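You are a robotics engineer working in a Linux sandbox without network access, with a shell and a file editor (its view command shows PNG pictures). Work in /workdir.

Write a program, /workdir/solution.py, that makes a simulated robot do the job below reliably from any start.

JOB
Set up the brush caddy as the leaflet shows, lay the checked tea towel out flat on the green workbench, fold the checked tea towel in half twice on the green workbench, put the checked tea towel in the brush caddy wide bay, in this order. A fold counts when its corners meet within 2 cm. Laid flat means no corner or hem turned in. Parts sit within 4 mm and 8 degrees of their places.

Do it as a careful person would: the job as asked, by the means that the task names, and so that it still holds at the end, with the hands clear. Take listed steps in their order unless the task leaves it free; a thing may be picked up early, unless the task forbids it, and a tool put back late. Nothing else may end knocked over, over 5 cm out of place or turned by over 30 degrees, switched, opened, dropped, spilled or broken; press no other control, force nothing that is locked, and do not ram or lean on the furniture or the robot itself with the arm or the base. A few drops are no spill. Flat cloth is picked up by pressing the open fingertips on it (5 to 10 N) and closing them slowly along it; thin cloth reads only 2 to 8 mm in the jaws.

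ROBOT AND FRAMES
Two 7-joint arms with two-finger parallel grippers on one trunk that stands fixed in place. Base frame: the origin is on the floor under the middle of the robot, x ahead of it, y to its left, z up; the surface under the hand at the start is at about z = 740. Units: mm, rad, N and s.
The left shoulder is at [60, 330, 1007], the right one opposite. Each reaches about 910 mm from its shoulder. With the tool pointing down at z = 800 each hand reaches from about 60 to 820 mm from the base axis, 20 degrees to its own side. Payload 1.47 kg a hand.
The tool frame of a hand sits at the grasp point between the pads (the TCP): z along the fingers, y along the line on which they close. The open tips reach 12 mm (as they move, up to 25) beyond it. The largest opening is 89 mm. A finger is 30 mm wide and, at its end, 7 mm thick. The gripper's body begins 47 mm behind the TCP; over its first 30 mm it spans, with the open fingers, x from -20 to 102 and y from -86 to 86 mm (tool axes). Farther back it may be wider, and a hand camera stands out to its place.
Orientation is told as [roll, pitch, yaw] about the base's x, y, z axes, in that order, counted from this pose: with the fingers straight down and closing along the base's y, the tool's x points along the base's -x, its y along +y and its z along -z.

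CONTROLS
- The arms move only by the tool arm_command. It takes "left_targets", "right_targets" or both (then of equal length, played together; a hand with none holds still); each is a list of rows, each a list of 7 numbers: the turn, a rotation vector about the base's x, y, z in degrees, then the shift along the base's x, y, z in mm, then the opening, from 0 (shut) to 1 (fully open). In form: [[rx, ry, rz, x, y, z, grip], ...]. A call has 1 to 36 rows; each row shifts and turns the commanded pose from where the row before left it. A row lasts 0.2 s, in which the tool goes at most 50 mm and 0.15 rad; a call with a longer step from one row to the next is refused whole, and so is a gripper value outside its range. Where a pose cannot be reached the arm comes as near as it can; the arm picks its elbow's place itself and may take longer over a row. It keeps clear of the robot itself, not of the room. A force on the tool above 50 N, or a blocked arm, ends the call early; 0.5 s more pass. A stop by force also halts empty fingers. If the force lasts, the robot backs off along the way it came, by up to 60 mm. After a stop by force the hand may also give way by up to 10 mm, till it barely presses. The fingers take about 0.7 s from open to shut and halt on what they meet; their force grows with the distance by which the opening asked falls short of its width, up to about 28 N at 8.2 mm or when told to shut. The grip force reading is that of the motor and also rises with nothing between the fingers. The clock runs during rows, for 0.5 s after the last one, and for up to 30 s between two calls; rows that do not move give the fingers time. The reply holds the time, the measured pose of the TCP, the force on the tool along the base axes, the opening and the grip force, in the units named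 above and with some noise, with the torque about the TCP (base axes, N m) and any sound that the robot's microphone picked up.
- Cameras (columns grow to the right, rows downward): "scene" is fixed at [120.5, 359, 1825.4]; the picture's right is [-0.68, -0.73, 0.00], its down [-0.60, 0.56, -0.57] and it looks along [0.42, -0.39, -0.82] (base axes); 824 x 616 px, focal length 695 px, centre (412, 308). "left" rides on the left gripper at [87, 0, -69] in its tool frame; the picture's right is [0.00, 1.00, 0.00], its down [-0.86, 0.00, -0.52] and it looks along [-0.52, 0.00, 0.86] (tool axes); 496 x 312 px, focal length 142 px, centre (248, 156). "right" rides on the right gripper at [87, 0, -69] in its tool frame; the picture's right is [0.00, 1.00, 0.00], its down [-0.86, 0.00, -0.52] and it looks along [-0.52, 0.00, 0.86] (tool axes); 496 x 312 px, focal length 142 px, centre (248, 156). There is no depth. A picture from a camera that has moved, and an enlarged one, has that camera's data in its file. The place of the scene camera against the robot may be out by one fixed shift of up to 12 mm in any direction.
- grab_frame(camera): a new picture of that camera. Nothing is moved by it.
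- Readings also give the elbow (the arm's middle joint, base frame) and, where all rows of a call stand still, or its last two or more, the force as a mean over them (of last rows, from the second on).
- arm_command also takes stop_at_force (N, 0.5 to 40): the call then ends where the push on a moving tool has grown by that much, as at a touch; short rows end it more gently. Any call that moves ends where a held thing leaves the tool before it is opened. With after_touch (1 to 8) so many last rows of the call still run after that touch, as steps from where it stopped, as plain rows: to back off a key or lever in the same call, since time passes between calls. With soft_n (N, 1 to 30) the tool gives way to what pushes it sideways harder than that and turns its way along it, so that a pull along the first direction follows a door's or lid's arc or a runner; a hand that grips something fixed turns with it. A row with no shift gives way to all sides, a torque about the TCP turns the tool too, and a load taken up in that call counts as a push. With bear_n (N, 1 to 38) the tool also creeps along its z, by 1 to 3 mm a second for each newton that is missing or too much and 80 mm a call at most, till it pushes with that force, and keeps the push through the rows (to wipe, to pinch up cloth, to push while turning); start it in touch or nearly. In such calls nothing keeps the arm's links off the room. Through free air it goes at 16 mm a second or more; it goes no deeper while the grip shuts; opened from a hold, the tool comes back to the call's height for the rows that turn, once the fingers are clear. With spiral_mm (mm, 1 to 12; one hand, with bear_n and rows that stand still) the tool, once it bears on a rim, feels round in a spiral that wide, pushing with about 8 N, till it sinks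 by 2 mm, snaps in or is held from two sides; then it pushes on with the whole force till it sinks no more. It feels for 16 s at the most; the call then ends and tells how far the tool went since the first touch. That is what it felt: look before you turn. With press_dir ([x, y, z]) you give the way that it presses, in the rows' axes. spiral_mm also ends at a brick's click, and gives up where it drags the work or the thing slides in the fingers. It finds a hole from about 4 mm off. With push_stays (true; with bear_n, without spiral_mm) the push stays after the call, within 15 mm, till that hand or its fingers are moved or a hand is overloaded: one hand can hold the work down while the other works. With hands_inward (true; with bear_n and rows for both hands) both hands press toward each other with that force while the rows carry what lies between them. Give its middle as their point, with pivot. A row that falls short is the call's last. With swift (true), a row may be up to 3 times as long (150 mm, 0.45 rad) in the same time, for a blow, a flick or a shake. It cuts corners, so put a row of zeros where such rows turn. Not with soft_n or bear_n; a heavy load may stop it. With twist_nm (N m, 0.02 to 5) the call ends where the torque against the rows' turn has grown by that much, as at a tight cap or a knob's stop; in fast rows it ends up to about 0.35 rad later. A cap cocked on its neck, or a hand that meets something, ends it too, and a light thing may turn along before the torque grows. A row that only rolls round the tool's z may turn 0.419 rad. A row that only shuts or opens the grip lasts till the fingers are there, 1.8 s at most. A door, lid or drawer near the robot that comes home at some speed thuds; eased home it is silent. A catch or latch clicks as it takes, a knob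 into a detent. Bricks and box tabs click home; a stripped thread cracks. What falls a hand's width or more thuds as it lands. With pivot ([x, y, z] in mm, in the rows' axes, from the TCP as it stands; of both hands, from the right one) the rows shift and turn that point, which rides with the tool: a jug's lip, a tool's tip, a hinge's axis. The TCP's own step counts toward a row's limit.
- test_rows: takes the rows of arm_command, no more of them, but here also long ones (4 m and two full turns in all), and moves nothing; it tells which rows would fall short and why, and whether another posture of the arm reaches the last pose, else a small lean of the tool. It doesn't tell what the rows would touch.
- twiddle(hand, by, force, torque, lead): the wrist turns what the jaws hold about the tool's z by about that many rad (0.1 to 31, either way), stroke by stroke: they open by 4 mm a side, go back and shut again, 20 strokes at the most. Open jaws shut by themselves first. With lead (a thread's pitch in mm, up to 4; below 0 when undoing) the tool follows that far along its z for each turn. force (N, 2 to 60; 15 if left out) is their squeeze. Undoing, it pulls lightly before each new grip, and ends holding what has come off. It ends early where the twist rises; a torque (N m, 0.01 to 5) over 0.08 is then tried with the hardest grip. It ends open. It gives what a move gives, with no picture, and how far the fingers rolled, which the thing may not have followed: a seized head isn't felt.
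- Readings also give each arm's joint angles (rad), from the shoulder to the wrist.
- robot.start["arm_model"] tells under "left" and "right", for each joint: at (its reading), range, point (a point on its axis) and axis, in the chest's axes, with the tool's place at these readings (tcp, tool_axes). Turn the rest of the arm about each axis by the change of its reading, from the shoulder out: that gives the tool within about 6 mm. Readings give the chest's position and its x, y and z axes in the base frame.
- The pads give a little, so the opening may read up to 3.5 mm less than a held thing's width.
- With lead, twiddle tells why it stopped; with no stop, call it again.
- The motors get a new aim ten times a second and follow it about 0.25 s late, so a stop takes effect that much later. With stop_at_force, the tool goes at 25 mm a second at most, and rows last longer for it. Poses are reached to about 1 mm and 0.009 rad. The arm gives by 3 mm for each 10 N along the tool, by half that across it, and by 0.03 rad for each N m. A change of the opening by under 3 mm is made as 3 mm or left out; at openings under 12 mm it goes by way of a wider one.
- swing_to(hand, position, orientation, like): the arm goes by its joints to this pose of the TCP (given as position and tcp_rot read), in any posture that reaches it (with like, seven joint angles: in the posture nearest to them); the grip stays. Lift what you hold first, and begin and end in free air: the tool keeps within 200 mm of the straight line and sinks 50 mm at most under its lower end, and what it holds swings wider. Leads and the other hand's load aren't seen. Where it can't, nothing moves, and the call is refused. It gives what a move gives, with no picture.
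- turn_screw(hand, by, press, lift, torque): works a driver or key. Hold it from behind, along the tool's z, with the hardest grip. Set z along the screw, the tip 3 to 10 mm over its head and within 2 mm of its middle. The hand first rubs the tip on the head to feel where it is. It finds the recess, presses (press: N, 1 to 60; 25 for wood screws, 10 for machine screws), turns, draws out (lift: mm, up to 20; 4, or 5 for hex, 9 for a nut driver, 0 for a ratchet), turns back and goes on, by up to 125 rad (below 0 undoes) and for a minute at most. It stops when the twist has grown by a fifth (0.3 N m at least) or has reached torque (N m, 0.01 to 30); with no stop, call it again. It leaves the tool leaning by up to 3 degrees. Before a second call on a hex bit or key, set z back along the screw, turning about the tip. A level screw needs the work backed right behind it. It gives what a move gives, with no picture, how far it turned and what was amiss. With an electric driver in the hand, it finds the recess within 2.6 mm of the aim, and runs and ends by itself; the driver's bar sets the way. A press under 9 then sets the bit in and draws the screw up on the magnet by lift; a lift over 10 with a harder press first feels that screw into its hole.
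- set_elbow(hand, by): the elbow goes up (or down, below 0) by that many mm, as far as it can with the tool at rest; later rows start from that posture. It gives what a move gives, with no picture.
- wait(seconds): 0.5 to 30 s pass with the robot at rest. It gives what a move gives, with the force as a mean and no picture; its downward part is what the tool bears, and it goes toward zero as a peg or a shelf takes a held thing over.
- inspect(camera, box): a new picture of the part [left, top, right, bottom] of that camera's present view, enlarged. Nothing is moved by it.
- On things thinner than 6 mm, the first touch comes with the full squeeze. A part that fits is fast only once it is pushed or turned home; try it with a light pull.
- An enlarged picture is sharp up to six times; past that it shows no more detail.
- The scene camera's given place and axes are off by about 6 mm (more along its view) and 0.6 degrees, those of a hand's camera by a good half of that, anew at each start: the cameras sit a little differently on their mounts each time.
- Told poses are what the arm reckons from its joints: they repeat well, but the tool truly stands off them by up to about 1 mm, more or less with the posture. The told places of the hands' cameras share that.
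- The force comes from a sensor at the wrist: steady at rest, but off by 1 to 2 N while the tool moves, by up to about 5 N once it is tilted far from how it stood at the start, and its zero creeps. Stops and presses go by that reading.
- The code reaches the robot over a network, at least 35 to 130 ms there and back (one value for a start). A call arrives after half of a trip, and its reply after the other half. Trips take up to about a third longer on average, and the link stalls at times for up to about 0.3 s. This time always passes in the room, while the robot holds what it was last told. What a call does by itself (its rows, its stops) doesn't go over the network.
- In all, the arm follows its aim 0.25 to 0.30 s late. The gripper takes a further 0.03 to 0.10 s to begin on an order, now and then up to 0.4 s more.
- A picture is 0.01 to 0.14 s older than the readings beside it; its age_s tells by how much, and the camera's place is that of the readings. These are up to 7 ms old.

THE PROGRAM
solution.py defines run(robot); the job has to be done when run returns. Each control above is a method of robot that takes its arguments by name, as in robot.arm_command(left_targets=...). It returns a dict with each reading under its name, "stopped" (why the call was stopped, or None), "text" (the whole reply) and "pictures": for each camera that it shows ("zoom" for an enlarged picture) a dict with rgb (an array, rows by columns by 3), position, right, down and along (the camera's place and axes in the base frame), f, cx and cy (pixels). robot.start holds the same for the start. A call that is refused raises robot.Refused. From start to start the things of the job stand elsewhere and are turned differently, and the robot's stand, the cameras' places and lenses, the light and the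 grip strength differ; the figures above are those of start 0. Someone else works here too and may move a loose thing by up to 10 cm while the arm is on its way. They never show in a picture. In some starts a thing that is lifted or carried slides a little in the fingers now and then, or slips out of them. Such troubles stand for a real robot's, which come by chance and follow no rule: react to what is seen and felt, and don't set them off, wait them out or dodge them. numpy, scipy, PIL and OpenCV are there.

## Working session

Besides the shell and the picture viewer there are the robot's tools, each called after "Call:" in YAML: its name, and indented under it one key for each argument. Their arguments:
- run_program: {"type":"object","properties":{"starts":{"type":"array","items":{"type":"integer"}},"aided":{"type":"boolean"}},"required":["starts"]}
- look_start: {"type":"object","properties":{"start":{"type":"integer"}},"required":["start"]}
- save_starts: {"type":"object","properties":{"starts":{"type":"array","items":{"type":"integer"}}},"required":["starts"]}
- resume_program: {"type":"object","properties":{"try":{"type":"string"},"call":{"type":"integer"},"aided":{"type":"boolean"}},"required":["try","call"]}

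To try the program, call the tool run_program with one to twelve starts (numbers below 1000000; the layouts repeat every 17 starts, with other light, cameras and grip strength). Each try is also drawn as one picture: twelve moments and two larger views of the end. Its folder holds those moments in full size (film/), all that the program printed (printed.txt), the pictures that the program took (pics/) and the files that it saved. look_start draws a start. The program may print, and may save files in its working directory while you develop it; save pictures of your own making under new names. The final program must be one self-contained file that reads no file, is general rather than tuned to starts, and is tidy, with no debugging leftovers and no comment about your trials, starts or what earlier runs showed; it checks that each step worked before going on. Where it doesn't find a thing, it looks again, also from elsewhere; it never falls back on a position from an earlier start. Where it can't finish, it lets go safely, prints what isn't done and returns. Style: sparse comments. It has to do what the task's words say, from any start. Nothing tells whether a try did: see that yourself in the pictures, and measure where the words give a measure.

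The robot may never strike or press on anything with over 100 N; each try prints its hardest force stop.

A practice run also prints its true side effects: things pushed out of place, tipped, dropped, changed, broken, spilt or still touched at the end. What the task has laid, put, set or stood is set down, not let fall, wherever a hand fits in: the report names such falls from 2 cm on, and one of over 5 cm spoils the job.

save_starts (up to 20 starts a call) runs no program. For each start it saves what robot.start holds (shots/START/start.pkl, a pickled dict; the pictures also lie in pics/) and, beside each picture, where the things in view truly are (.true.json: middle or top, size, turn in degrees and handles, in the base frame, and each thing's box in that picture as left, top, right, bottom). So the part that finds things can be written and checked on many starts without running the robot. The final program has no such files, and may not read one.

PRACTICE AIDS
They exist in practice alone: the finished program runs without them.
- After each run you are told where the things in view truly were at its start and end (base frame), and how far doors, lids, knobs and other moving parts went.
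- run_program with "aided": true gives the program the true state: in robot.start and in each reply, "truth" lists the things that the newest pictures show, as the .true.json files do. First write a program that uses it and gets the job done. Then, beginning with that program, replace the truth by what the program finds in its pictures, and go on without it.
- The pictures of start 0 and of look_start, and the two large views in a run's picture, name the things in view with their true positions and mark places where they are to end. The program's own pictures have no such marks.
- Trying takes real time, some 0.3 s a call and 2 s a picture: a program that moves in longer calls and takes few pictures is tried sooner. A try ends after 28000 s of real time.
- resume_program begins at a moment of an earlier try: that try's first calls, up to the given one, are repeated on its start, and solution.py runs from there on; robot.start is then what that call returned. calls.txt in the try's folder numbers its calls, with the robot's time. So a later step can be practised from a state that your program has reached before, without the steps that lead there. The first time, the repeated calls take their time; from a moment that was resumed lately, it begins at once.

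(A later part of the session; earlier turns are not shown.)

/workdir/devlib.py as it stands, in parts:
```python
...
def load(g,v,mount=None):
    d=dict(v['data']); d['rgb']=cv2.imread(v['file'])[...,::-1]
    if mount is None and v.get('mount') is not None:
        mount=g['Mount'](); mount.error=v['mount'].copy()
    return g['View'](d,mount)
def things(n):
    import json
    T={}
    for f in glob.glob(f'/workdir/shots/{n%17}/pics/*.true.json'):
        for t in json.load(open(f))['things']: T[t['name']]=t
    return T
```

```bash
cd /workdir; cat src/20_motion.py src/60_towel_seen.py
```

```text
# ---------------------------------------------------------------- motion

class Hand:
    """One arm with its gripper and camera."""

    def __init__(self, rig, side):
        self.rig, self.side = rig, side
        self.chain = Chain(rig.reply, side)
        self.grip = FULL_OPENING if self.opening > 85 else self.opening
        self.grip = 0.0 if self.read("grip_force") > 15 else self.grip  # DEV
        self.mount = Mount()

    def read(self, name):
        return self.rig.reply[f"{self.side}_{name}"]

    @property
    def p(self):
        return np.array(self.read("position"), float)

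    @property
    def R(self):
        return Rotation.from_euler("xyz", self.read("tcp_rot")).as_matrix() @ TOOL_DOWN

    @property
    def yaw(self):
        return split_pose(self.R)[1]

    @property
    def q(self):
        return np.array(self.read("joint angles"), float)

    @property
    def opening(self):
        return float(self.read("opening"))

    @property
    def force(self):
        return np.array(self.rig.reply.get(f"{self.side}_mean force", self.read("wrist_force")), float)

    def bearing(self, p):
        return heading(np.asarray(p)[:2] - self.chain.shoulder[:2])

    def reaches(self, p, R):
        return self.chain.solve(np.asarray(p, float), R) is not None

    def pose(self, p, yaw, rise=0.0):
        """A pose at p with the fingers leaning just enough to reach it, and that much higher."""
        p = np.asarray(p, float)
        axis = at(-perp(direction(self.bearing(p))), 0)
        far = norm(p[:2] - self.chain.shoulder[:2]) > 450
        for lean in range(0, 67, 3) if far else range(0, -31, -3):
            R = join_pose(axis * np.radians(lean), yaw)
            if self.reaches(p, R) and (not rise or self.reaches(p + rise * UP, R)):
                break
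        return p, R

    def farthest(self, y, z, yaw):
        """The largest x that the hand reaches at y and z."""
        x = 760.0
        while x > 300 and not self.reaches(*self.pose([x, y, z], yaw)):
            x -= 20
        return x

    def allows(self, p, yaw):
        """The yaw nearest to the one given that the wrist can take at p."""
        off = wrap(yaw - self.bearing(p))
        return yaw - off + np.copysign(max(abs(off), 24), off)

    def leg(self, start, end, q, speed, spin):
        """Poses along a straight line, turning the way round that the wrist allows."""
        (p0, R0), (p1, R1) = start, end
        (lean0, yaw0), (lean1, yaw1) = split_pose(R0), split_pose(R1)
        short = wrap(yaw1 - yaw0)
        best = None
        for swing in (short, short - np.copysign(360, short)):
            angle = abs(swing) + np.degrees(norm(lean1 - lean0))
            n = max(1, int(np.ceil(max(norm(p1 - p0) / speed, angle / spin) - 1e-6)))
            poses = [(p0 + (p1 - p0) * s, join_pose(lean0 + (lean1 - lean0) * s, yaw0 + swing * s))
                     for s in np.arange(1, n + 1) / n]
            now, slack = q, 1.0
            for pose in poses:
                after = self.chain.track(now, *pose)
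                now = now if after is None else after
                slack = min(slack, np.pi - 0.09 - np.abs(now[[4, 6]]).max())
            if best is None or slack > max(best[0] + 0.05, -0.02):
                best = slack, poses, now
            if slack > -0.02:
                break
        return best[1], best[2]

    def rows(self, *stops, speed=45.0, spin=8.0, grip=None):
        """Rows through the stops: points, or (point, orientation) pairs."""
        if grip is not None:
            self.grip = grip
        poses, q = [(self.p, self.R)], self.chain.posture(self.p, self.R)
        if q is None:
            q = self.q
        q[6] = self.q[6] + wrap(q[6] - self.q[6], 2 * np.pi)
        for stop in stops:
            p, R = stop if isinstance(stop, tuple) else (stop, poses[-1][1])
            more, q = self.leg(poses[-1], (np.asarray(p, float), R), q, speed, spin)
            poses += more
        return [self.row(b[0] - a[0], np.degrees(rotvec(b[1] @ a[1].T))) for a, b in zip(poses, poses[1:])]

    def row(self, shift=(0, 0, 0), spin=(0, 0, 0)):
        return [*map(float, spin), *map(float, shift), float(np.clip(self.grip / FULL_OPENING, 0, 1))]

    def play(self, rows, **options):
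        return self.rig.play({self: rows}, **options)

    def move(self, *stops, speed=45.0, spin=8.0, grip=None, **options):
        return self.play(self.rows(*stops, speed=speed, spin=spin, grip=grip), **options)

    def swing(self, p, R, swivel=0.0):
        """Goes through free air into the elbow-up posture for a pose."""
        like = self.chain.solve(p, R, swivel)
        like = self.chain.solve(p, R) if like is None else like
        if like is None:
            return False
        try:
            self.rig.reply = self.rig.robot.swing_to(
                hand=self.side, position=[float(x) for x in p], like=[float(x) for x in like],
                orientation=[float(x) for x in Rotation.from_matrix(R @ TOOL_DOWN).as_euler("xyz")])
        except self.rig.robot.Refused as e:
            log("swing refused", e)  # DEV
            return False
        log_reply(self.rig.reply, {self: []}, {"swing": self.q.tolist()})  # DEV
        return True

    def shift(self, by, speed=45.0, **options):
        n = max(1, int(np.ceil(norm(by) / speed)))
        return self.play([self.row(np.asarray(by, float) / n)] * n, **options)

    def grip_rows(self, opening, steps=1):
        rows = []
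        for self.grip in np.linspace(min(self.grip, self.opening) if opening < self.grip else self.opening,
                                     opening, steps + 1)[1:]:
            rows.append(self.row())
        return rows

    def set_grip(self, opening, steps=1):
        return self.play(self.grip_rows(opening, steps) + [self.row()])

    def picture(self, box=None):
        return self.rig.picture(self.side, box)


class Rig:
    """The robot with its latest readings."""

    def __init__(self, robot):
        self.robot, self.reply = robot, robot.start
        self.left, self.right = Hand(self, "left"), Hand(self, "right")
        self.hands = {"left": self.left, "right": self.right}

    def play(self, rows, **options):
        """Plays the rows of one or both hands; returns why they were cut short, if they were."""
        n = max(len(r) for r in rows.values())
        rows = {hand: r + [hand.row()] * (n - len(r)) for hand, r in rows.items()}
        for i in range(0, n, 36):
            self.reply = self.robot.arm_command(**{f"{h.side}_targets": r[i:i + 36] for h, r in rows.items()}, **options)
            log_reply(self.reply, rows, options)  # DEV
            if self.reply["stopped"]:
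                return self.reply["stopped"]
        return None

    def together(self, *stops, speed=40.0, **options):
        """Takes both hands through stops, each a pair (left, right) of (point, yaw); they lean as their reach needs."""
        hands = self.left, self.right
        rows, poses = {h: [] for h in hands}, [(h.p, h.R) for h in hands]
        now = [(p, split_pose(R)[1]) for p, R in poses]
        for stop in stops:
            pieces = int(np.ceil(max(norm(b[0] - a[0]) for a, b in zip(now, stop)) / (3 * speed) + 1e-6))
            for s in np.arange(1, pieces + 1) / pieces:
                goals = [h.pose(a[0] + s * (b[0] - a[0]), a[1] + s * wrap(b[1] - a[1])) for h, a, b in zip(hands, now, stop)]
                steps = [(b[0] - a[0], np.degrees(rotvec(b[1] @ a[1].T))) for a, b in zip(poses, goals)]
                n = int(np.ceil(max(max(norm(shift) / speed, norm(spin) / 8, 0.5) for shift, spin in steps)))
                for hand, (shift, spin) in zip(hands, steps):
                    rows[hand] += [hand.row(shift / n, spin / n)] * n
                poses = goals
            now = stop
        stopped = self.play(rows, **options)
        return not stopped and all(norm(h.p - pose[0]) < 15 for h, pose in zip(hands, poses))

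    def wait(self, seconds=0.5):
        self.reply = self.robot.wait(seconds=seconds)

    def picture(self, camera, box=None):
        if box is None:
            reply = self.robot.grab_frame(camera=camera)
        else:
            reply = self.robot.inspect(camera=camera, box=[int(b) for b in box])
        data = reply["pictures"][camera if box is None else "zoom"]
        note_truth(reply, data, camera, self)  # DEV
        return View(data, self.hands[camera].mount if camera in self.hands else None)


# ---------------------------------------------------------------- seeing the towel

class Plan:
    """Pictures laid out on a level plane at 1 mm a pixel; rows run along -x and columns along -y."""

    def __init__(self, views, low, high, z):
        self.origin = np.array(high, float)
        rows, cols = np.ceil(self.origin - low).astype(int)
        self.xy = self.origin - np.stack(np.mgrid[:rows, :cols], -1)
        points = np.concatenate([self.xy, np.full((rows, cols, 1), z)], -1)
        total, weight = np.zeros((rows, cols, 3), np.float32), np.zeros((rows, cols), np.float32)
        for view in views:
            uv = view.project(points).astype(np.float32)
            border = np.minimum(uv, np.float32([view.width - 1, view.height - 1]) - uv).min(-1)
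            w = np.clip(border / 10, 0, 1)
            total += w[..., None] * cv2.remap(view.rgb, uv[..., 0], uv[..., 1], cv2.INTER_LINEAR)
            weight += w
        self.seen = weight > 0.05
        self.rgb = total / np.maximum(weight, 1e-3)[..., None]

    def sample(self, image, xy):
        index = self.origin - np.asarray(xy, float)
        return ndimage.map_coordinates(image, [index[..., 0], index[..., 1]], order=1, mode="nearest")


def chroma(rgb, blur=0.8):
    """Greenness and blueness, which hardly change with the light."""
    r, g, b = np.moveaxis(np.log(cv2.GaussianBlur(np.float32(rgb), (0, 0), blur) + 6), -1, 0)
    return g - (r + b) / 2, b - r


def disc(radius):
    return cv2.getStructuringElement(cv2.MORPH_ELLIPSE, (2 * radius + 1,) * 2)


def fit_line(points):
    centre = points.mean(0)
    _, s, vt = np.linalg.svd(points - centre, full_matrices=False)
    along = vt[0] * np.sign(vt[0] @ (points[-1] - points[0]))
    return centre, along, s[1] / np.sqrt(len(points))


def crossing(p, u, q, v):
    return p + u * np.linalg.solve(np.array([u, -v]).T, q - p)[0]


class Corner:
    def __init__(self, tip, hems, score):
        self.tip, self.hems, self.score = tip, hems, score
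        self.inward = unit(hems[0] + hems[1])


class Cloth:
    """The towel as seen from above: its outline and the corners that lie free."""

    def __init__(self, plan, allowed):
        self.plan = plan
        green, self.blue = chroma(plan.rgb)
        allowed = allowed & plan.seen
        bench = allowed & (green > 0.6 * np.percentile(green[allowed], 70))
        level, cast = np.median(green[bench]), np.median(self.blue[bench])
        self.grey = np.log(cv2.GaussianBlur(plan.rgb[..., 0], (0, 0), 0.8) + 6)
        checks = self.blue - ndimage.median_filter(self.blue[::4, ::4], 9).repeat(4, 0).repeat(4, 1)[
            :green.shape[0], :green.shape[1]] > 0.22
        mask = allowed & (green < 0.42 * level) & (self.blue > cast - 0.75)
        mask = cv2.morphologyEx(np.uint8(mask), cv2.MORPH_OPEN, disc(2))
        labels, n = ndimage.label(cv2.morphologyEx(mask, cv2.MORPH_CLOSE, disc(2)))
        votes = np.bincount(labels[checks & (ndimage.binary_erosion(mask, iterations=3))], minlength=n + 1)
        votes[0] = 0
        self.found = votes.max() > 150
        if not self.found:
            return
        self.mask = ndimage.binary_fill_holes(labels == votes.argmax())
        self.area = float(self.mask.sum())
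        self.centre = plan.xy[self.mask].mean(0)
        self.outline = self.trace()
        self.corners = self.find_corners()

    def trace(self):
        """The outline, anticlockwise, a point each millimetre."""
        contour = max(cv2.findContours(np.uint8(self.mask), cv2.RETR_EXTERNAL, cv2.CHAIN_APPROX_NONE)[0], key=len)
        points = ndimage.gaussian_filter1d(self.plan.origin - contour[:, 0, ::-1], 1.5, axis=0, mode="wrap")
        if cv2.contourArea(np.float32(points), True) < 0:
            points = points[::-1]
        points = np.vstack([points, points[:1]])
        run = np.r_[0, np.cumsum(np.linalg.norm(np.diff(points, axis=0), axis=1))]
        steps = np.arange(0, run[-1], 1.0)
        return np.stack([np.interp(steps, run, points[:, 0]), np.interp(steps, run, points[:, 1])], 1)

    def weave(self, tip, hems, size=30):
        """How well the checks near a corner run along its two hems, from -1 to 1."""
        a, b = np.mgrid[3:size + 3, 3:size + 3]
        patch = self.plan.sample(self.grey, tip + a[..., None] * hems[0] + b[..., None] * hems[1])
        slope = np.gradient(patch, axis=0) + 1j * np.gradient(patch, axis=1)
        return float(np.real(slope ** 4 / (np.abs(slope) ** 2 + 1e-9)).sum() / (np.abs(slope) ** 2).sum())

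    def find_corners(self):
        line, n = self.outline, len(self.outline)
        before, after = line - np.roll(line, 12, 0), np.roll(line, -12, 0) - line
        bend = np.degrees(np.arctan2(before[:, 0] * after[:, 1] - before[:, 1] * after[:, 0], (before * after).sum(1)))
        corners = []
        for i in np.flatnonzero((bend > 50) & (bend == ndimage.maximum_filter1d(bend, 25, mode="wrap"))):
            (p, u, e0), (q, v, e1) = (fit_line(line[(i + s * np.arange(4, 30)) % n]) for s in (1, -1))
            angle = np.degrees(np.arccos(u @ v))
            if not 45 < angle < 130:
                continue
            tip = crossing(p, u, q, v)
            score = self.weave(tip, (u, v)) - abs(angle - 90) / 70 - 0.2 * (e0 + e1) - max(0, norm(tip - line[i]) - 3) / 12
            corners.append(Corner(tip if norm(tip - line[i]) < 6 else line[i], (u, v), score))
        return sorted(corners, key=lambda c: -c.score)

    def corner_near(self, xy, within):
        near = [c for c in self.corners if norm(c.tip - xy) < within]
        return max(near, key=lambda c: c.score - norm(c.tip - xy) / (2 * within)) if near else None

    def point(self, way):
        """The tip that lies farthest that way, and the direction from it into the cloth."""
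        tip = self.outline[np.argmax(self.outline @ way)]
        corner = self.corner_near(tip, 12)
        if corner and corner.score > -0.4:
            return corner.tip, corner.inward
        return tip, unit(self.plan.xy[self.mask & (np.linalg.norm(self.plan.xy - tip, axis=-1) < 45)].mean(0) - tip)

    def farthest_from(self, xy):
        return self.outline[np.argmax(np.linalg.norm(self.outline - xy, axis=1))]
```

```bash
cd /workdir; cat src/70_towel.py exp/c2.py exp/t10.py build.py rows.py devlib.py
```

```text
# ---------------------------------------------------------------- handling the towel

INSET = 25


class Towel:
    """Works in the free part of the bench, between the caddy and the right wall."""

    def __init__(self, rig, front, wall, caddy_end, back, top):
        self.rig, self.left, self.right = rig, rig.left, rig.right
        self.front, self.wall, self.side, self.back, self.top = front, wall, caddy_end, back, top
        self.home = np.array([max(front + 35, min(back - 330, 310)), min(caddy_end - 55, -300)])
        self.low = top + 26

    def look(self, xy=None, height=470, yaw=180):
        hand = self.right
        centre = self.home + [150, -220] if xy is None else xy
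        R = tool(yaw, -13)
        p = at(centre, self.top + height) - R @ CAMERA
        if hand.p[2] < self.top + 160:
            hand.move(hand.pose(at(hand.p, self.top + 160), hand.yaw))
        hand.move((p, R), grip=FULL_OPENING)
        views = [hand.picture([u, v, u + 149, v + 94]) for u in (100, 247) for v in (0, 90)]
        plan = Plan(views, (self.front - 10, self.wall + 15), (min(self.home[0] + 440, self.back + 40), self.side + 10), self.top + 2)
        cloth = Cloth(plan, (np.abs(plan.xy[..., 0] - (self.front + self.back + 3) / 2) < (self.back - self.front - 3) / 2) & (plan.xy[..., 1] < self.side - 3))
        note_cloth(cloth)  # DEV
        return cloth

    def pinch(self, hand, xy, yaw, inward):
        """Gathers a ridge of cloth between the fingertips, which stay level; after a miss, farther inward."""
        yaw = hand.allows(xy, yaw)
        for pitch in sorted(range(-45, 46, 3), key=abs):
            R = tool(yaw, pitch)
            if hand.reaches(at(xy, self.low - 6), R) and hand.reaches(at(xy, self.low + 100), R):
                break
        xy = xy + inward * min(abs(pitch), 7)
        above = at(xy, self.low + 100)
        hand.move((above, R), grip=46)
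        if hand is self.right and not -0.1 < hand.q[2] < 0.8:
            hand.swing(above, R, 0.4)
        for deeper, opening in ((0, 46), (9, 56)):
            goal = at(xy + deeper * inward, self.low + 9)
            hand.move(goal, grip=opening)
            if norm(hand.p - goal) > 6 and hand.p[2] > self.low + 30:
                raise Failed("the towel is out of reach")
            hand.shift([0, 0, -22], stop_at_force=2.5)
            hand.play([hand.row()] * 2 + hand.grip_rows(0, 6) + [hand.row()], bear_n=7, press_dir=[0, 0, -1])
            log("PINCH", hand.side, xy, yaw, pitch, hand.opening, hand.p[2])  # DEV
            if hand.opening > 0.5:
                return
            hand.play([hand.row(20 * UP)] + hand.grip_rows(56))
        raise Failed("the fingers missed the towel")

    def pinch_corner(self, hand, tip, inward):
        self.pinch(hand, tip + INSET * inward, heading(-inward), inward)

    def release(self, *hands, smooth=False):
        """Sets the pinches down; the opening fingers may smooth them out."""
        for hand in hands if smooth else ():
            hand.shift([0, 0, self.low - 8 - hand.p[2]], speed=20, stop_at_force=2.5)
            hand.play([hand.row()] + hand.grip_rows(46, 4) + [hand.row()], bear_n=3, press_dir=[0, 0, -1])
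        self.rig.play({h: h.grip_rows(46, 1 if smooth else 3) + h.rows(h.p + 20 * UP, h.pose(h.p + 100 * UP, h.yaw))
                       for h in hands})

    def park_left(self):
        hand = self.left
        hand.move(hand.pose(at(hand.p + [40, 60, 0], max(hand.p[2], self.top + 250)), hand.yaw),
                  hand.pose([400, 20, self.top + 320], 110))

    def shake(self, hands, times=3, by=110):
        self.rig.play({h: [h.row([0, 0, by]), h.row([0, 0, -by])] * times + [h.row()] * 3 for h in hands}, swift=True)

    def stretch(self, span, x, z, yaws):
        """Lifts what both hands hold and draws it taut along y; returns the span."""
        left, right, y = self.left, self.right, self.home[1]
        apart = unit(at(right.p - left.p, 0))
        lift = [(h.p + [0, 0, 110] + s * 12 * apart, h.yaw) for h, s in ((left, 1), (right, -1))]
        self.rig.together(lift, ((at((x, y), z), yaws[0]), (at((x, y - span + 40), z), yaws[1])))
        self.rig.play({left: left.rows(left.pose(left.p, yaws[0], 125)),
                       right: right.rows((right.p, right.pose(right.p - [0, 70, 0], yaws[1], 125)[1]))})
        if not right.shift([0, -110, 0], speed=20, stop_at_force=3):
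            raise Failed("the towel slipped out")
        right.shift([0, 8, 0])
        log("SPAN", norm(left.p - right.p))  # DEV
        return norm(left.p - right.p)

    def lay_kite(self, corner):
        """Hangs the towel from one corner and lays it out with that corner where the left hand can take it."""
        hand = self.right
        self.pinch_corner(hand, corner.tip, corner.inward)
        way, end = direction(103), self.home - [0, 10]
        end[0] = np.clip(self.left.chain.shoulder[0] + np.sqrt(max(775 ** 2 - (330 - end[1]) ** 2, 0)), end[0] + 15, 390)
        hand.move(at(hand.p, self.top + 200), hand.pose(at(end - 330 * way, self.top + 440), 105, 125))
        self.shake([hand])
        hand.move(hand.pose(at(end - 420 * way, self.top + 430), 105), hand.pose(at(end - 370 * way, self.top + 385), 105),
                  hand.pose(at(end - 30 * way, self.low + 25), 105), hand.pose(at(end, self.low + 4), 105), speed=40)
        self.release(hand, smooth=True)

    def lay_triangle(self, cloth):
        """Hangs the kite from its head and a hem near its tail, so that a side corner comes to lie free."""
        left, right = self.left, self.right
        tip, inward = cloth.point(direction(105))
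        tail = cloth.farthest_from(tip)
        i = np.argmin(np.linalg.norm(cloth.outline - tail, axis=1))
        p, along, _ = fit_line(cloth.outline[(i + np.arange(60, 90)) % len(cloth.outline)])
        p = p + 16 * perp(along)
        log("KITE", tip, tail, norm(tail - tip), p)  # DEV
        self.pinch(right, p, heading(tip - p), perp(along))
        self.pinch(left, tip + INSET * inward, float(np.clip(heading(-inward) % 360, 95, 120)), inward)
        x, y = self.home
        span = self.stretch(360, x + 100, self.top + 300, (95, 90))
        self.shake([left, right])
        note_air(self)  # DEV
        room = min(left.farthest(y, self.top + 110, 100) - x, 220)
        swing = np.degrees(np.arcsin((260 - room) / 250))
        stops = []
        for ahead, angle, heights in ((20, 0, (290, 290)), (20 + room / 2, swing * 0.6, (185, 170)), (room, swing, (100, 35))):
            a, flat = np.array([x + ahead, y]), np.sqrt(span ** 2 - (heights[0] - heights[1]) ** 2) - 4
            stops.append(((at(a, self.top + heights[0]), 92 + angle),
                          (at(a + flat * direction(angle - 90), self.top + heights[1]), 90 + angle)))
        self.rig.together(*stops, speed=40)
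        self.release(right)

    def take_side_corner(self):
        a = self.left.p[:2]
        cloth = self.look(a + [-70, -250], 330, 215)
        tip, inward = cloth.point(unit(perp(cloth.farthest_from(a) - a)) * -1)
        if not 100 < norm(tip - a) < 320:
            raise Failed("no corner came free")
        self.pinch_corner(self.right, tip, inward)

    def take_near_corners(self, cloth):
        for hand, angle in ((self.right, 225), (self.left, 135)):
            self.pinch_corner(hand, *cloth.point(direction(angle)))

    def pair(self, span, ahead, height, yaw):
        x, y = self.home
        return (at((x + ahead, y), self.top + height), 180 - yaw), (at((x + ahead, y - span), self.top + height), 180 + yaw)

    def hang(self):
        span = self.stretch(265, self.home[0] + 110, self.top + 335, (115, 245))
        self.shake([self.left, self.right])
        note_air(self)  # DEV
        return span

    def lay_toward(self, span):
        """Lays the hanging towel out with the held hem near the robot."""
        room = min(self.left.farthest(self.home[1], self.top + 315, 115), self.back - 35, self.home[0] + 300) - self.home[0]
        log("ROOM", room)  # DEV
        self.rig.together(self.pair(span, room, 320, 65), self.pair(span, 25, 55, 55), self.pair(span, 0, 32, 50), speed=40)
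        self.release(self.right, self.left, smooth=True)
        self.park_left()

    def lay_away(self, span):
        """Lays it out with the free hem near the robot."""
        room = min(self.left.farthest(self.home[1], self.top + 35, 95), self.back - 70, self.home[0] + 290) - self.home[0]
        log("ROOM", room)  # DEV
        self.rig.together(self.pair(span, 0, 325, 70), self.pair(span, room - 10, 325 - room, 85),
                          self.pair(span, room, 35, 85), speed=40)
        self.release(self.right, self.left)
        self.park_left()

    def fold_across(self, cloth):
        """Lifts the towel by the middles of its side hems and lays both halves down together."""
        far_left, near_left, near_right, far_right = (cloth.point(direction(a))[0] for a in (45, 135, 225, 315))
        middles = (far_left + near_left) / 2, (far_right + near_right) / 2
        across = unit(middles[1] - middles[0])
        self.pinch(self.right, middles[1] - 18 * across, heading(across), -across)
        self.pinch(self.left, middles[0] + 18 * across, heading(-across), across)
        span = self.stretch(norm(middles[1] - middles[0]) - 15, self.home[0] + 150, self.top + 200, (90, 270))
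        note_air(self)  # DEV
        self.rig.together(self.pair(span, 165, 190, 90), self.pair(span, 15, 45, 90), self.pair(span, 0, 30, 90), speed=30)
        self.release(self.right, self.left)
        self.park_left()

    def fold_along(self, cloth):
        """Lifts the strip by its middle and lays both halves down together."""
        hand = self.right
        centre, size, angle = cv2.minAreaRect(np.float32(cloth.outline))
        centre, along = np.array(centre), direction(angle + 90 * (size[1] > size[0]))
        along *= np.sign(along[1])
        self.pinch(hand, centre, heading(perp(along)), np.zeros(2))
        hand.move(at(centre, self.top + 120), at(centre - 60 * along, self.top + 205), speed=25)
        self.rig.wait(1)
        note_air(self)  # DEV
        hand.move(at(centre + 90 * along, self.top + 50), at(centre + 110 * along, self.top + 32), speed=30)
        self.release(hand)

    def let_go(self):
        for hand in (self.right, self.left):
            if hand.grip == 0 and hand.p[2] > self.low + 30:
                hand.move(hand.pose(at(hand.p, self.low + 15), hand.yaw))
        self.release(*[h for h in (self.right, self.left) if h.p[2] < self.low + 100 or h.grip == 0] or [self.right])
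        self.park_left()


def which(robot):
    import os
    return int(os.getcwd().split('start')[-1])
def site(rig):
    import json,glob
    T={}
    for f in glob.glob('/workdir/shots/%d/pics/*.true.json'%(which(0)%17)):
        for t in json.load(open(f))['things']: T[t['name']]=t
    t=T['green workbench']['top']; c=T['brush caddy']
    L=json.load(open('/workdir/exp/leaf.json')).get(str(which(0)%17)); back=t[0]-395+420
    if L:
        a=np.radians(L[2]); back=L[0]-97-abs(210*np.cos(a))*(1 if L[2]>-90 else -1)*0+(-210*np.cos(a) if L[2]>-90 else 210*np.cos(a)*0.3)
    log('BACK',back)
    return Towel(rig,t[0]-395,t[1]-595,c['centre'][1]-160,back,740)
def run(robot):
    rig=Rig(robot); T=site(rig)
    T.park_left()
    for n in range(2):
      try:
        cl=T.look()
        good=[c for c in cl.corners if c.score>-0.4] or cl.corners[:1]
        T.lay_kite(min(good,key=lambda c:c.tip[1]))
        T.lay_triangle(T.look())
        T.take_side_corner()
        T.lay_away(T.hang())
        T.take_near_corners(T.look())
        T.lay_toward(T.hang())
        T.fold_across(T.look())
        T.fold_along(T.look())
        T.look()
        return
      except Failed as e:
        log("Error",e); T.let_go()
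        if rig.reply['clock']>110: return
import sys,glob
dev='--final' not in sys.argv
extra=[a for a in sys.argv[1:] if not a.startswith('--')]
text=''.join(open(f).read() for f in sorted(glob.glob('/workdir/src/*.py'))+extra)
if not dev: text=''.join(l for l in text.splitlines(True) if not l.rstrip().endswith('# DEV'))
compile(text,'solution.py','exec')
open('/workdir/solution.py','w').write(text.rstrip()+'\n')
print(len(text.splitlines()),'lines')
import sys,glob,os,re,cv2,numpy as np
from montage import montage
n=sorted(os.listdir('runs'))[-1][:3] if len(sys.argv)<5 else sys.argv[4]
first=int(sys.argv[1]); scale=float(sys.argv[2]); pat=sys.argv[3] if len(sys.argv)>3 else 'SPAN|Error'
ds=sorted(glob.glob(f'runs/{n}_*'),key=lambda d:int(re.findall(r'start(\d+)',d)[0]))
rows=[sorted(glob.glob(d+'/top*.png'))[first:] for d in ds]; cols=max(map(len,rows)); ims=[];lab=[]
for d,r in zip(ds,rows):
    L=open(d+'/log.txt').read().splitlines()
    print(d,'; '.join(l[:90] for l in L if not l.startswith('   .') and re.search(pat,l)))
    for l in [l for l in L if 'out of reach' in l or 'passed its' in l][:3]: print('    ',re.sub(r' F \[.*(left|right) hand out of reach[^(]*',r' \1',l)[5:150])
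    for k in range(cols):
        im=cv2.imread(r[k]) if k<len(r) else np.zeros((9,9,3),np.uint8)
        ims.append(im[:,:520]); lab.append(d.split('start')[1]+'.'+str(first+k+1))
montage(ims,'tmp/a.png',cols,scale,lab)
import pickle,glob,os
def views(d):
    out=[]
    with open(d+'/views.pkl','rb') as f:
        while True:
            try: out.append(pickle.load(f))
            except EOFError: break
    files=sorted(glob.glob(d+'/pics/*.png'))
    files=[f for f in files if not os.path.basename(f).startswith('000_')]
    if len(files)==len(out):
        for v,f in zip(out,files): v['file']=f
    return out
import numpy as np,cv2
def source(*names):
    g={}
    for f in sorted(glob.glob('/workdir/src/*.py')):
        if '01_dev' in f: continue
        exec(compile(open(f).read(),f,'exec'),g)
    g['log']=lambda *a:None
    return g
def load(g,v,mount=None):
    d=dict(v['data']); d['rgb']=cv2.imread(v['file'])[...,::-1]
    if mount is None and v.get('mount') is not None:
        mount=g['Mount'](); mount.error=v['mount'].copy()
    return g['View'](d,mount)
def things(n):
    import json
    T={}
    for f in glob.glob(f'/workdir/shots/{n%17}/pics/*.true.json'):
        for t in json.load(open(f))['things']: T[t['name']]=t
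    return T
```

View /workdir/start0/pics/000_scene.png

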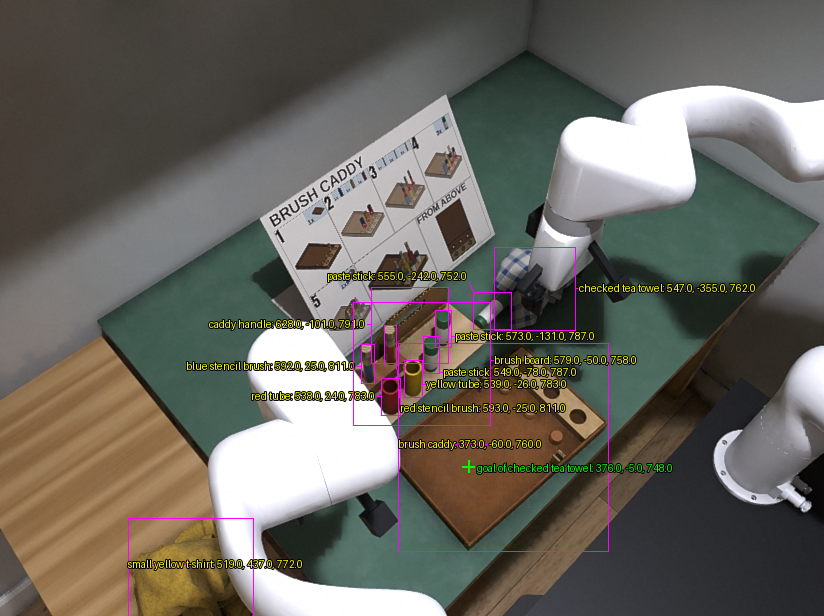

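```bash
cd /workdir; python3 -c "
import devlib,json
T=devlib.things(0)
for k,t in T.items():
    print(json.dumps({a:b for a,b in t.items() if a not in('box',)})[:700])
"; ls runs; ls shots/0/pics; cat montage.py
```

```text
{"name": "brush caddy", "centre": [373.0, -60.0, 760.0], "size": [310.0, 200.0, 40.0], "yaw": -93.0, "tilt": 0, "foot_top_z": [740.0, 780.0]}
{"name": "caddy handle", "centre": [628.0, -101.0, 791.0], "size": [190.0, 6.0, 90.0], "yaw": -89.0, "tilt": 0, "foot_top_z": [746.0, 836.0]}
{"name": "red tube", "centre": [538.0, 24.0, 783.0], "size": [30.0, 29.0, 75.0], "yaw": -89.0, "tilt": 0, "foot_top_z": [746.0, 821.0]}
{"name": "red stencil brush", "centre": [593.0, -25.0, 811.0], "size": [18.0, 18.0, 130.0], "yaw": -89.0, "tilt": 0, "foot_top_z": [746.0, 876.0]}
{"name": "paste stick", "centre": [555.0, -242.0, 752.0], "size": [25.0, 25.0, 82.0], "yaw": -175.0, "tilt": 90, "foot_top_z": [738.0, 767.0]}
{"name": "yellow tube", "centre": [539.0, -26.0, 783.0], "size": [30.0, 29.0, 75.0], "yaw": -89.0, "tilt": 0, "foot_top_z": [746.0, 821.0]}
{"name": "yellow stencil brush", "centre": [591.0, 75.0, 811.0], "size": [18.0, 18.0, 130.0], "yaw": -89.0, "tilt": 0, "foot_top_z": [746.0, 876.0]}
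{"name": "blue tube", "centre": [695.0, 72.0, 754.0], "size": [30.0, 29.0, 75.0], "yaw": -91.0, "tilt": 90, "foot_top_z": [736.0, 773.0]}
{"name": "blue stencil brush", "centre": [592.0, 25.0, 811.0], "size": [18.0, 18.0, 130.0], "yaw": -89.0, "tilt": 0, "foot_top_z": [746.0, 876.0]}
{"name": "checked tea towel", "centre": [547.0, -355.0, 762.0], "corners": [[506.0, -242.0, 741.0], [536.0, -460.0, 741.0], [577.0, -448.0, 743.0], [596.0, -291.0, 749.0]], "top_z": 803.0, "own_corners": [[506.0, -242.0, 741.0], [490.0, -346.0, 741.0], [536.0, -460.0, 741.0], [560.0, -295.0, 748.0]], "lies_open": 0.2}
{"name": "green workbench", "top": [648.0, -298.0, 740.0], "size": [1190.0, 790.0], "yaw": -90.0}
{"name": "brush caddy wide bay", "top": [376.0, -5.0, 748.0], "size": [188.0, 188.0], "yaw": -93.0}
{"name": "brush board", "centre": [579.0, -50.0, 758.0], "size": [300.0, 125.0, 36.0], "yaw": -89.0, "tilt": 0, "foot_top_z": [740.0, 776.0]}
{"name": "small yellow t-shirt", "centre": [519.0, 437.0, 772.0], "corners": [[437.0, 374.0, 742.0], [588.0, 356.0, 744.0], [606.0, 490.0, 742.0], [479.0, 542.0, 749.0]], "top_z": 856.0, "own_corners": [[428.0, 407.0, 746.0], [515.0, 399.0, 742.0], [593.0, 366.0, 743.0], [487.0, 532.0, 741.0]], "lies_open": 0.23, "neck": [608.0, 483.0, 747.0]}
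002_start4
003_start9
004_start11
004_start6
004_start9
005_start2
005_start3
005_start8
005_start9
006_start8
007_start8
008_start12
008_start4
008_start7
008_start8
009_start8
010_start8
011_start8
012_start8
013_start0
013_start1
013_start12
013_start14
013_start2
013_start3
013_start5
013_start8
014_start8
015_start16
015_start4
015_start8
015_start9
016_start8
017_start9
018_start0
018_start1
018_start10
018_start12
018_start13
018_start14
018_start3
018_start5
019_start14
019_start31
019_start48
020_start12
021_start1
021_start12
021_start14
021_start3
021_start5
021_start8
022_start10
022_start14
022_start15
022_start16
022_start3
022_start5
023_start11
023_start14
023_start3
023_start5
023_start7
023_start9
000_left.json
000_left.png
000_left.true.json
000_right.json
000_right.png
000_right.true.json
000_scene.json
000_scene.png
000_scene.true.json
import sys,cv2,numpy as np
def montage(files,out,cols,scale=1.0,labels=None):
    ims=[cv2.imread(f) if isinstance(f,str) else f for f in files]
    ims=[cv2.resize(i,None,fx=scale,fy=scale,interpolation=cv2.INTER_AREA if scale<1 else cv2.INTER_CUBIC) for i in ims]
    h=max(i.shape[0] for i in ims);w=max(i.shape[1] for i in ims)
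    rows=(len(ims)+cols-1)//cols
    M=np.zeros((rows*h,cols*w,3),np.uint8)
    for k,i in enumerate(ims):
        r,c=divmod(k,cols);M[r*h:r*h+i.shape[0],c*w:c*w+i.shape[1]]=i
        cv2.putText(M,str(labels[k] if labels else k),(c*w+4,r*h+16),0,0.55,(0,255,255),2)
    cv2.imwrite(out,M)
if __name__=='__main__':
    montage(sys.argv[4:],sys.argv[1],int(sys.argv[2]),float(sys.argv[3]),[f.split('/')[-1][:-4] for f in sys.argv[4:]])
```

```bash
cd /workdir; cat > tmp/tab.py <<'E'
import glob,json,numpy as np
for n in range(17):
    T=[];seen=set()
    for f in glob.glob(f'/workdir/shots/{n}/pics/*.true.json'):
        for t in json.load(open(f))['things']:
            k=(t['name'],tuple(t.get('centre',t.get('top'))))
            if k not in seen: seen.add(k);T.append(t)
    g=lambda nm:[t for t in T if t['name']==nm]
    c=g('brush caddy')[0]; b=g('brush board')[0]
    a=np.radians(b['yaw']); B=np.array([[np.cos(a),np.sin(a)],[-np.sin(a),np.cos(a)]])
    s=f"{n}: cad {c['centre'][:2]} {c['yaw']} brd {b['centre'][:2]} {b['yaw']} | "
    for t in sorted(T,key=lambda t:t['name']):
        if 'tube' in t['name'] or 'paste' in t['name']:
            l=B@(np.array(t['centre'][:2])-b['centre'][:2])
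            nm=t['name'][0]+t['name'].split()[1][0]
            s+=(f"{nm} L{tuple(int(x) for x in t['centre'][:2])}@{int(t['yaw'])} " if t['tilt']>45 else f"{nm} b({l[0]:.0f},{l[1]:.0f},{t['foot_top_z'][0]:.0f}) ")
    for t in T:
        if 'stencil' in t['name'] or 'handle' in t['name']:
            l=B@(np.array(t['centre'][:2])-b['centre'][:2]); s+=f"{t['name'][0]}({l[0]:.0f},{l[1]:.0f})"
    print(s.replace('.0',''))
E
python3 tmp/tab.py; ls runs/002_start4/pics | head -40
```

```text
0: cad [373, -60] -93 brd [579, -50] -89 | bt L(695, 72)@-91 ps b(27,-30,746) ps b(81,-7,746) ps L(555, -242)@-175 rt b(-75,-40,746) yt b(-25,-40,746) c(52,48)r(-25,14)y(-125,14)b(-75,14)
1: cad [334, -55] -93 brd [533, -108] -90 | bt L(627, 70)@-51 ps b(28,-30,746) ps b(101,14,746) ps L(527, -301)@-179 rt b(-75,-40,746) yt b(-25,-40,746) c(52,48)r(-25,14)y(-125,14)b(-75,14)
2: cad [332, -84] -94 brd [533, -76] -88 | bt L(647, 35)@-89 ps b(25,-19,746) ps b(80,-30,746) ps b(237,-68,740) rt b(-74,-39,746) yt b(-24,-40,746) c(52,48)r(-25,14)y(-125,14)b(-75,15)
3: cad [335, -114] -89 brd [533, -86] -93 | bt b(143,7,746) ps b(-125,58,746) ps b(34,2,746) ps b(219,-49,740) rt b(-74,-41,746) yt b(-24,-40,746) c(52,48)r(-25,14)y(-125,12)b(-75,13)
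4: cad [385, -44] -87 brd [592, 3] -91 | bt b(-112,58,746) ps b(85,-24,746) ps b(135,8,746) ps b(274,-41,740) rt b(-74,-40,746) yt b(-24,-40,746) c(52,47)r(-24,14)y(-124,14)b(-74,14)
5: cad [374, -221] -86 brd [582, -222] -89 | bt b(-126,-39,746) ps b(27,-30,746) ps b(76,15,746) ps b(194,-9,740) rt L(646, -4)@152 yt b(-26,-40,746) c(52,48)r(-25,14)y(-125,15)b(-75,14)
6: cad [344, -123] -94 brd [544, -133] -87 | bt b(-124,-41,746) ps b(22,-40,746) ps b(-127,51,746) ps b(193,-58,740) rt b(-74,-40,746) yt b(-24,-40,746) c(53,48)r(-24,14)y(-124,14)b(-74,14)
7: cad [371, -101] -92 brd [583, -41] -88 | bt b(-124,-41,746) ps b(45,-56,746) ps b(47,12,746) ps b(233,-48,740) rt b(-134,59,746) yt b(-24,-40,746) c(53,48)r(-25,14)y(-125,13)b(-75,14)
8: cad [382, -82] -86 brd [583, -58] -90 | bt L(703, 74)@-96 ps b(27,6,746) ps b(80,-30,746) ps b(203,-16,740) rt b(-75,-40,746) yt b(-25,-40,746) c(52,48)r(-25,14)y(-125,14)b(-75,14)
9: cad [355, -79] -90 brd [536, -74] -91 | bt b(-125,-40,746) ps b(19,8,746) ps b(78,-19,746) ps b(231,-19,740) rt b(-75,-40,746) yt L(659, 51)@97 c(51,48)r(-25,14)y(-125,14)b(-75,14)
10: cad [330, -152] -88 brd [533, -158] -90 | bt b(-125,-40,746) ps b(-141,53,746) ps b(80,-30,746) ps b(258,-16,740) rt b(25,7,746) yt L(652, -35)@95 c(52,48)r(-25,14)y(-125,14)b(-75,14)
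11: cad [396, -109] -88 brd [586, -51] -89 | bt b(-73,53,746) ps L(687, 77)@-89 ps b(128,-23,746) ps b(249,-16,740) rt b(-75,-41,746) yt b(34,11,746) c(52,47)r(-25,13)y(-125,14)b(-75,13)
12: cad [326, 20] -90 brd [525, -22] -89 | bt L(514, 183)@177 ps b(75,-10,746) ps b(140,12,746) ps b(185,-78,740) rt b(16,-3,746) yt b(-139,54,746) c(52,48)r(-25,14)y(-125,15)b(-75,14)
13: cad [430, -126] 87 brd [633, -108] -90 | bt b(-125,-40,746) ps b(3,-57,746) ps b(116,-52,746) ps b(275,-30,740) rt b(-75,-40,746) yt b(123,14,746) c(52,48)r(-25,14)y(-125,14)b(-75,14)
14: cad [431, -206] -87 brd [642, -146] -91 | bt b(-125,-40,746) ps b(146,12,746) ps b(80,-31,746) ps L(610, -337)@-175 rt b(-75,-40,746) yt b(-25,-40,746) c(52,48)r(-25,14)y(-125,14)b(-75,14)
000_left.json
000_left.png
000_right.json
000_right.png
000_scene.json
000_scene.png
001_zoom.json
001_zoom.png
002_zoom.json
002_zoom.png
003_zoom.json
003_zoom.png
004_zoom.json
004_zoom.png
005_zoom.json
005_zoom.png
006_zoom.json
006_zoom.png
007_zoom.json
007_zoom.png
008_zoom.json
008_zoom.png
009_zoom.json
009_zoom.png
011_scene.json
011_scene.pngTraceback (most recent call last):
  File "/workdir/tmp/tab.py", line 9, in <module>
    c=g('brush caddy')[0]; b=g('brush board')[0]
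                             ~~~~~~~~~~~~~~~~^^^
IndexError: list index out of range
```

```bash
cd /workdir; sed -i 's/for n in range(17)/for n in (15,16)/; s/c=g(.brush caddy.)\[0\]; b=g(.brush board.)\[0\]/print([(t["name"],t.get("centre"),t.get("yaw"),t.get("tilt")) for t in T]);continue/' tmp/tab.py; python3 tmp/tab.py; ls runs/002_start4/pics/*.png runs/003_start9/pics/*.png; python3 montage.py tmp/a.png 3 0.62 runs/002_start4/pics/00[1-9]_zoom.png
```

```text
[('brush caddy', [335.0, -107.0, 760.0], -85.0, 0), ('caddy handle', [581.0, -210.0, 791.0], -90.0, 0), ('red tube', [493.0, -83.0, 783.0], -90.0, 0), ('red stencil brush', [547.0, -133.0, 811.0], -90.0, 0), ('paste stick', [503.0, -186.0, 787.0], -90.0, 0), ('yellow tube', [493.0, -133.0, 783.0], -90.0, 0), ('yellow stencil brush', [547.0, -33.0, 811.0], -90.0, 0), ('paste stick', [526.0, -267.0, 787.0], -132.0, 0), ('blue tube', [493.0, -33.0, 783.0], -90.0, 0), ('blue stencil brush', [547.0, -83.0, 811.0], -90.0, 0), ('paste stick', [491.0, -461.0, 781.0], -45.0, 0), ('checked tea towel', [427.0, -458.0, 767.0], None, None), ('green workbench', None, -90.0, None), ('brush caddy wide bay', None, -85.0, None), ('caddy leaflet', [754.0, -270.0, 873.0], -102.0, 0), ('small yellow t-shirt', [469.0, 337.0, 772.0], None, None)]
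[('brush caddy', [341.0, -121.0, 760.0], -89.0, 0), ('caddy handle', [581.0, -144.0, 791.0], -92.0, 0), ('red tube', [652.0, 26.0, 754.0], 89.0, 90), ('red stencil brush', [549.0, -66.0, 811.0], -92.0, 0), ('paste stick', [520.0, -127.0, 787.0], 13.0, 0), ('yellow tube', [495.0, -64.0, 783.0], -92.0, 0), ('yellow stencil brush', [552.0, 34.0, 811.0], -92.0, 0), ('paste stick', [541.0, -177.0, 787.0], -28.0, 0), ('blue tube', [498.0, 36.0, 783.0], -92.0, 0), ('blue stencil brush', [551.0, -16.0, 811.0], -92.0, 0), ('paste stick', [514.0, -299.0, 781.0], -174.0, 0), ('checked tea towel', [431.0, -452.0, 764.0], None, None), ('green workbench', None, -90.0, None), ('brush caddy wide bay', None, -89.0, None), ('small yellow t-shirt', [469.0, 387.0, 772.0], None, None), ('brush board', [534.0, -90.0, 758.0], -92.0, 0)]
runs/002_start4/pics/000_left.png
runs/002_start4/pics/000_right.png
runs/002_start4/pics/000_scene.png
runs/002_start4/pics/001_zoom.png
runs/002_start4/pics/002_zoom.png
runs/002_start4/pics/003_zoom.png
runs/002_start4/pics/004_zoom.png
runs/002_start4/pics/005_zoom.png
runs/002_start4/pics/006_zoom.png
runs/002_start4/pics/007_zoom.png
runs/002_start4/pics/008_zoom.png
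runs/002_start4/pics/009_zoom.png
runs/002_start4/pics/011_scene.png
runs/003_start9/pics/000_left.png
runs/003_start9/pics/000_right.png
runs/003_start9/pics/000_scene.png
runs/003_start9/pics/003_scene.png
runs/003_start9/pics/004_zoom.png
runs/003_start9/pics/005_zoom.png
runs/003_start9/pics/006_zoom.png
runs/003_start9/pics/008_right.png
runs/003_start9/pics/009_zoom.png
runs/003_start9/pics/013_right.png
runs/003_start9/pics/015_right.png
runs/003_start9/pics/018_scene.png
runs/003_start9/pics/019_right.png
runs/003_start9/pics/021_scene.png
```

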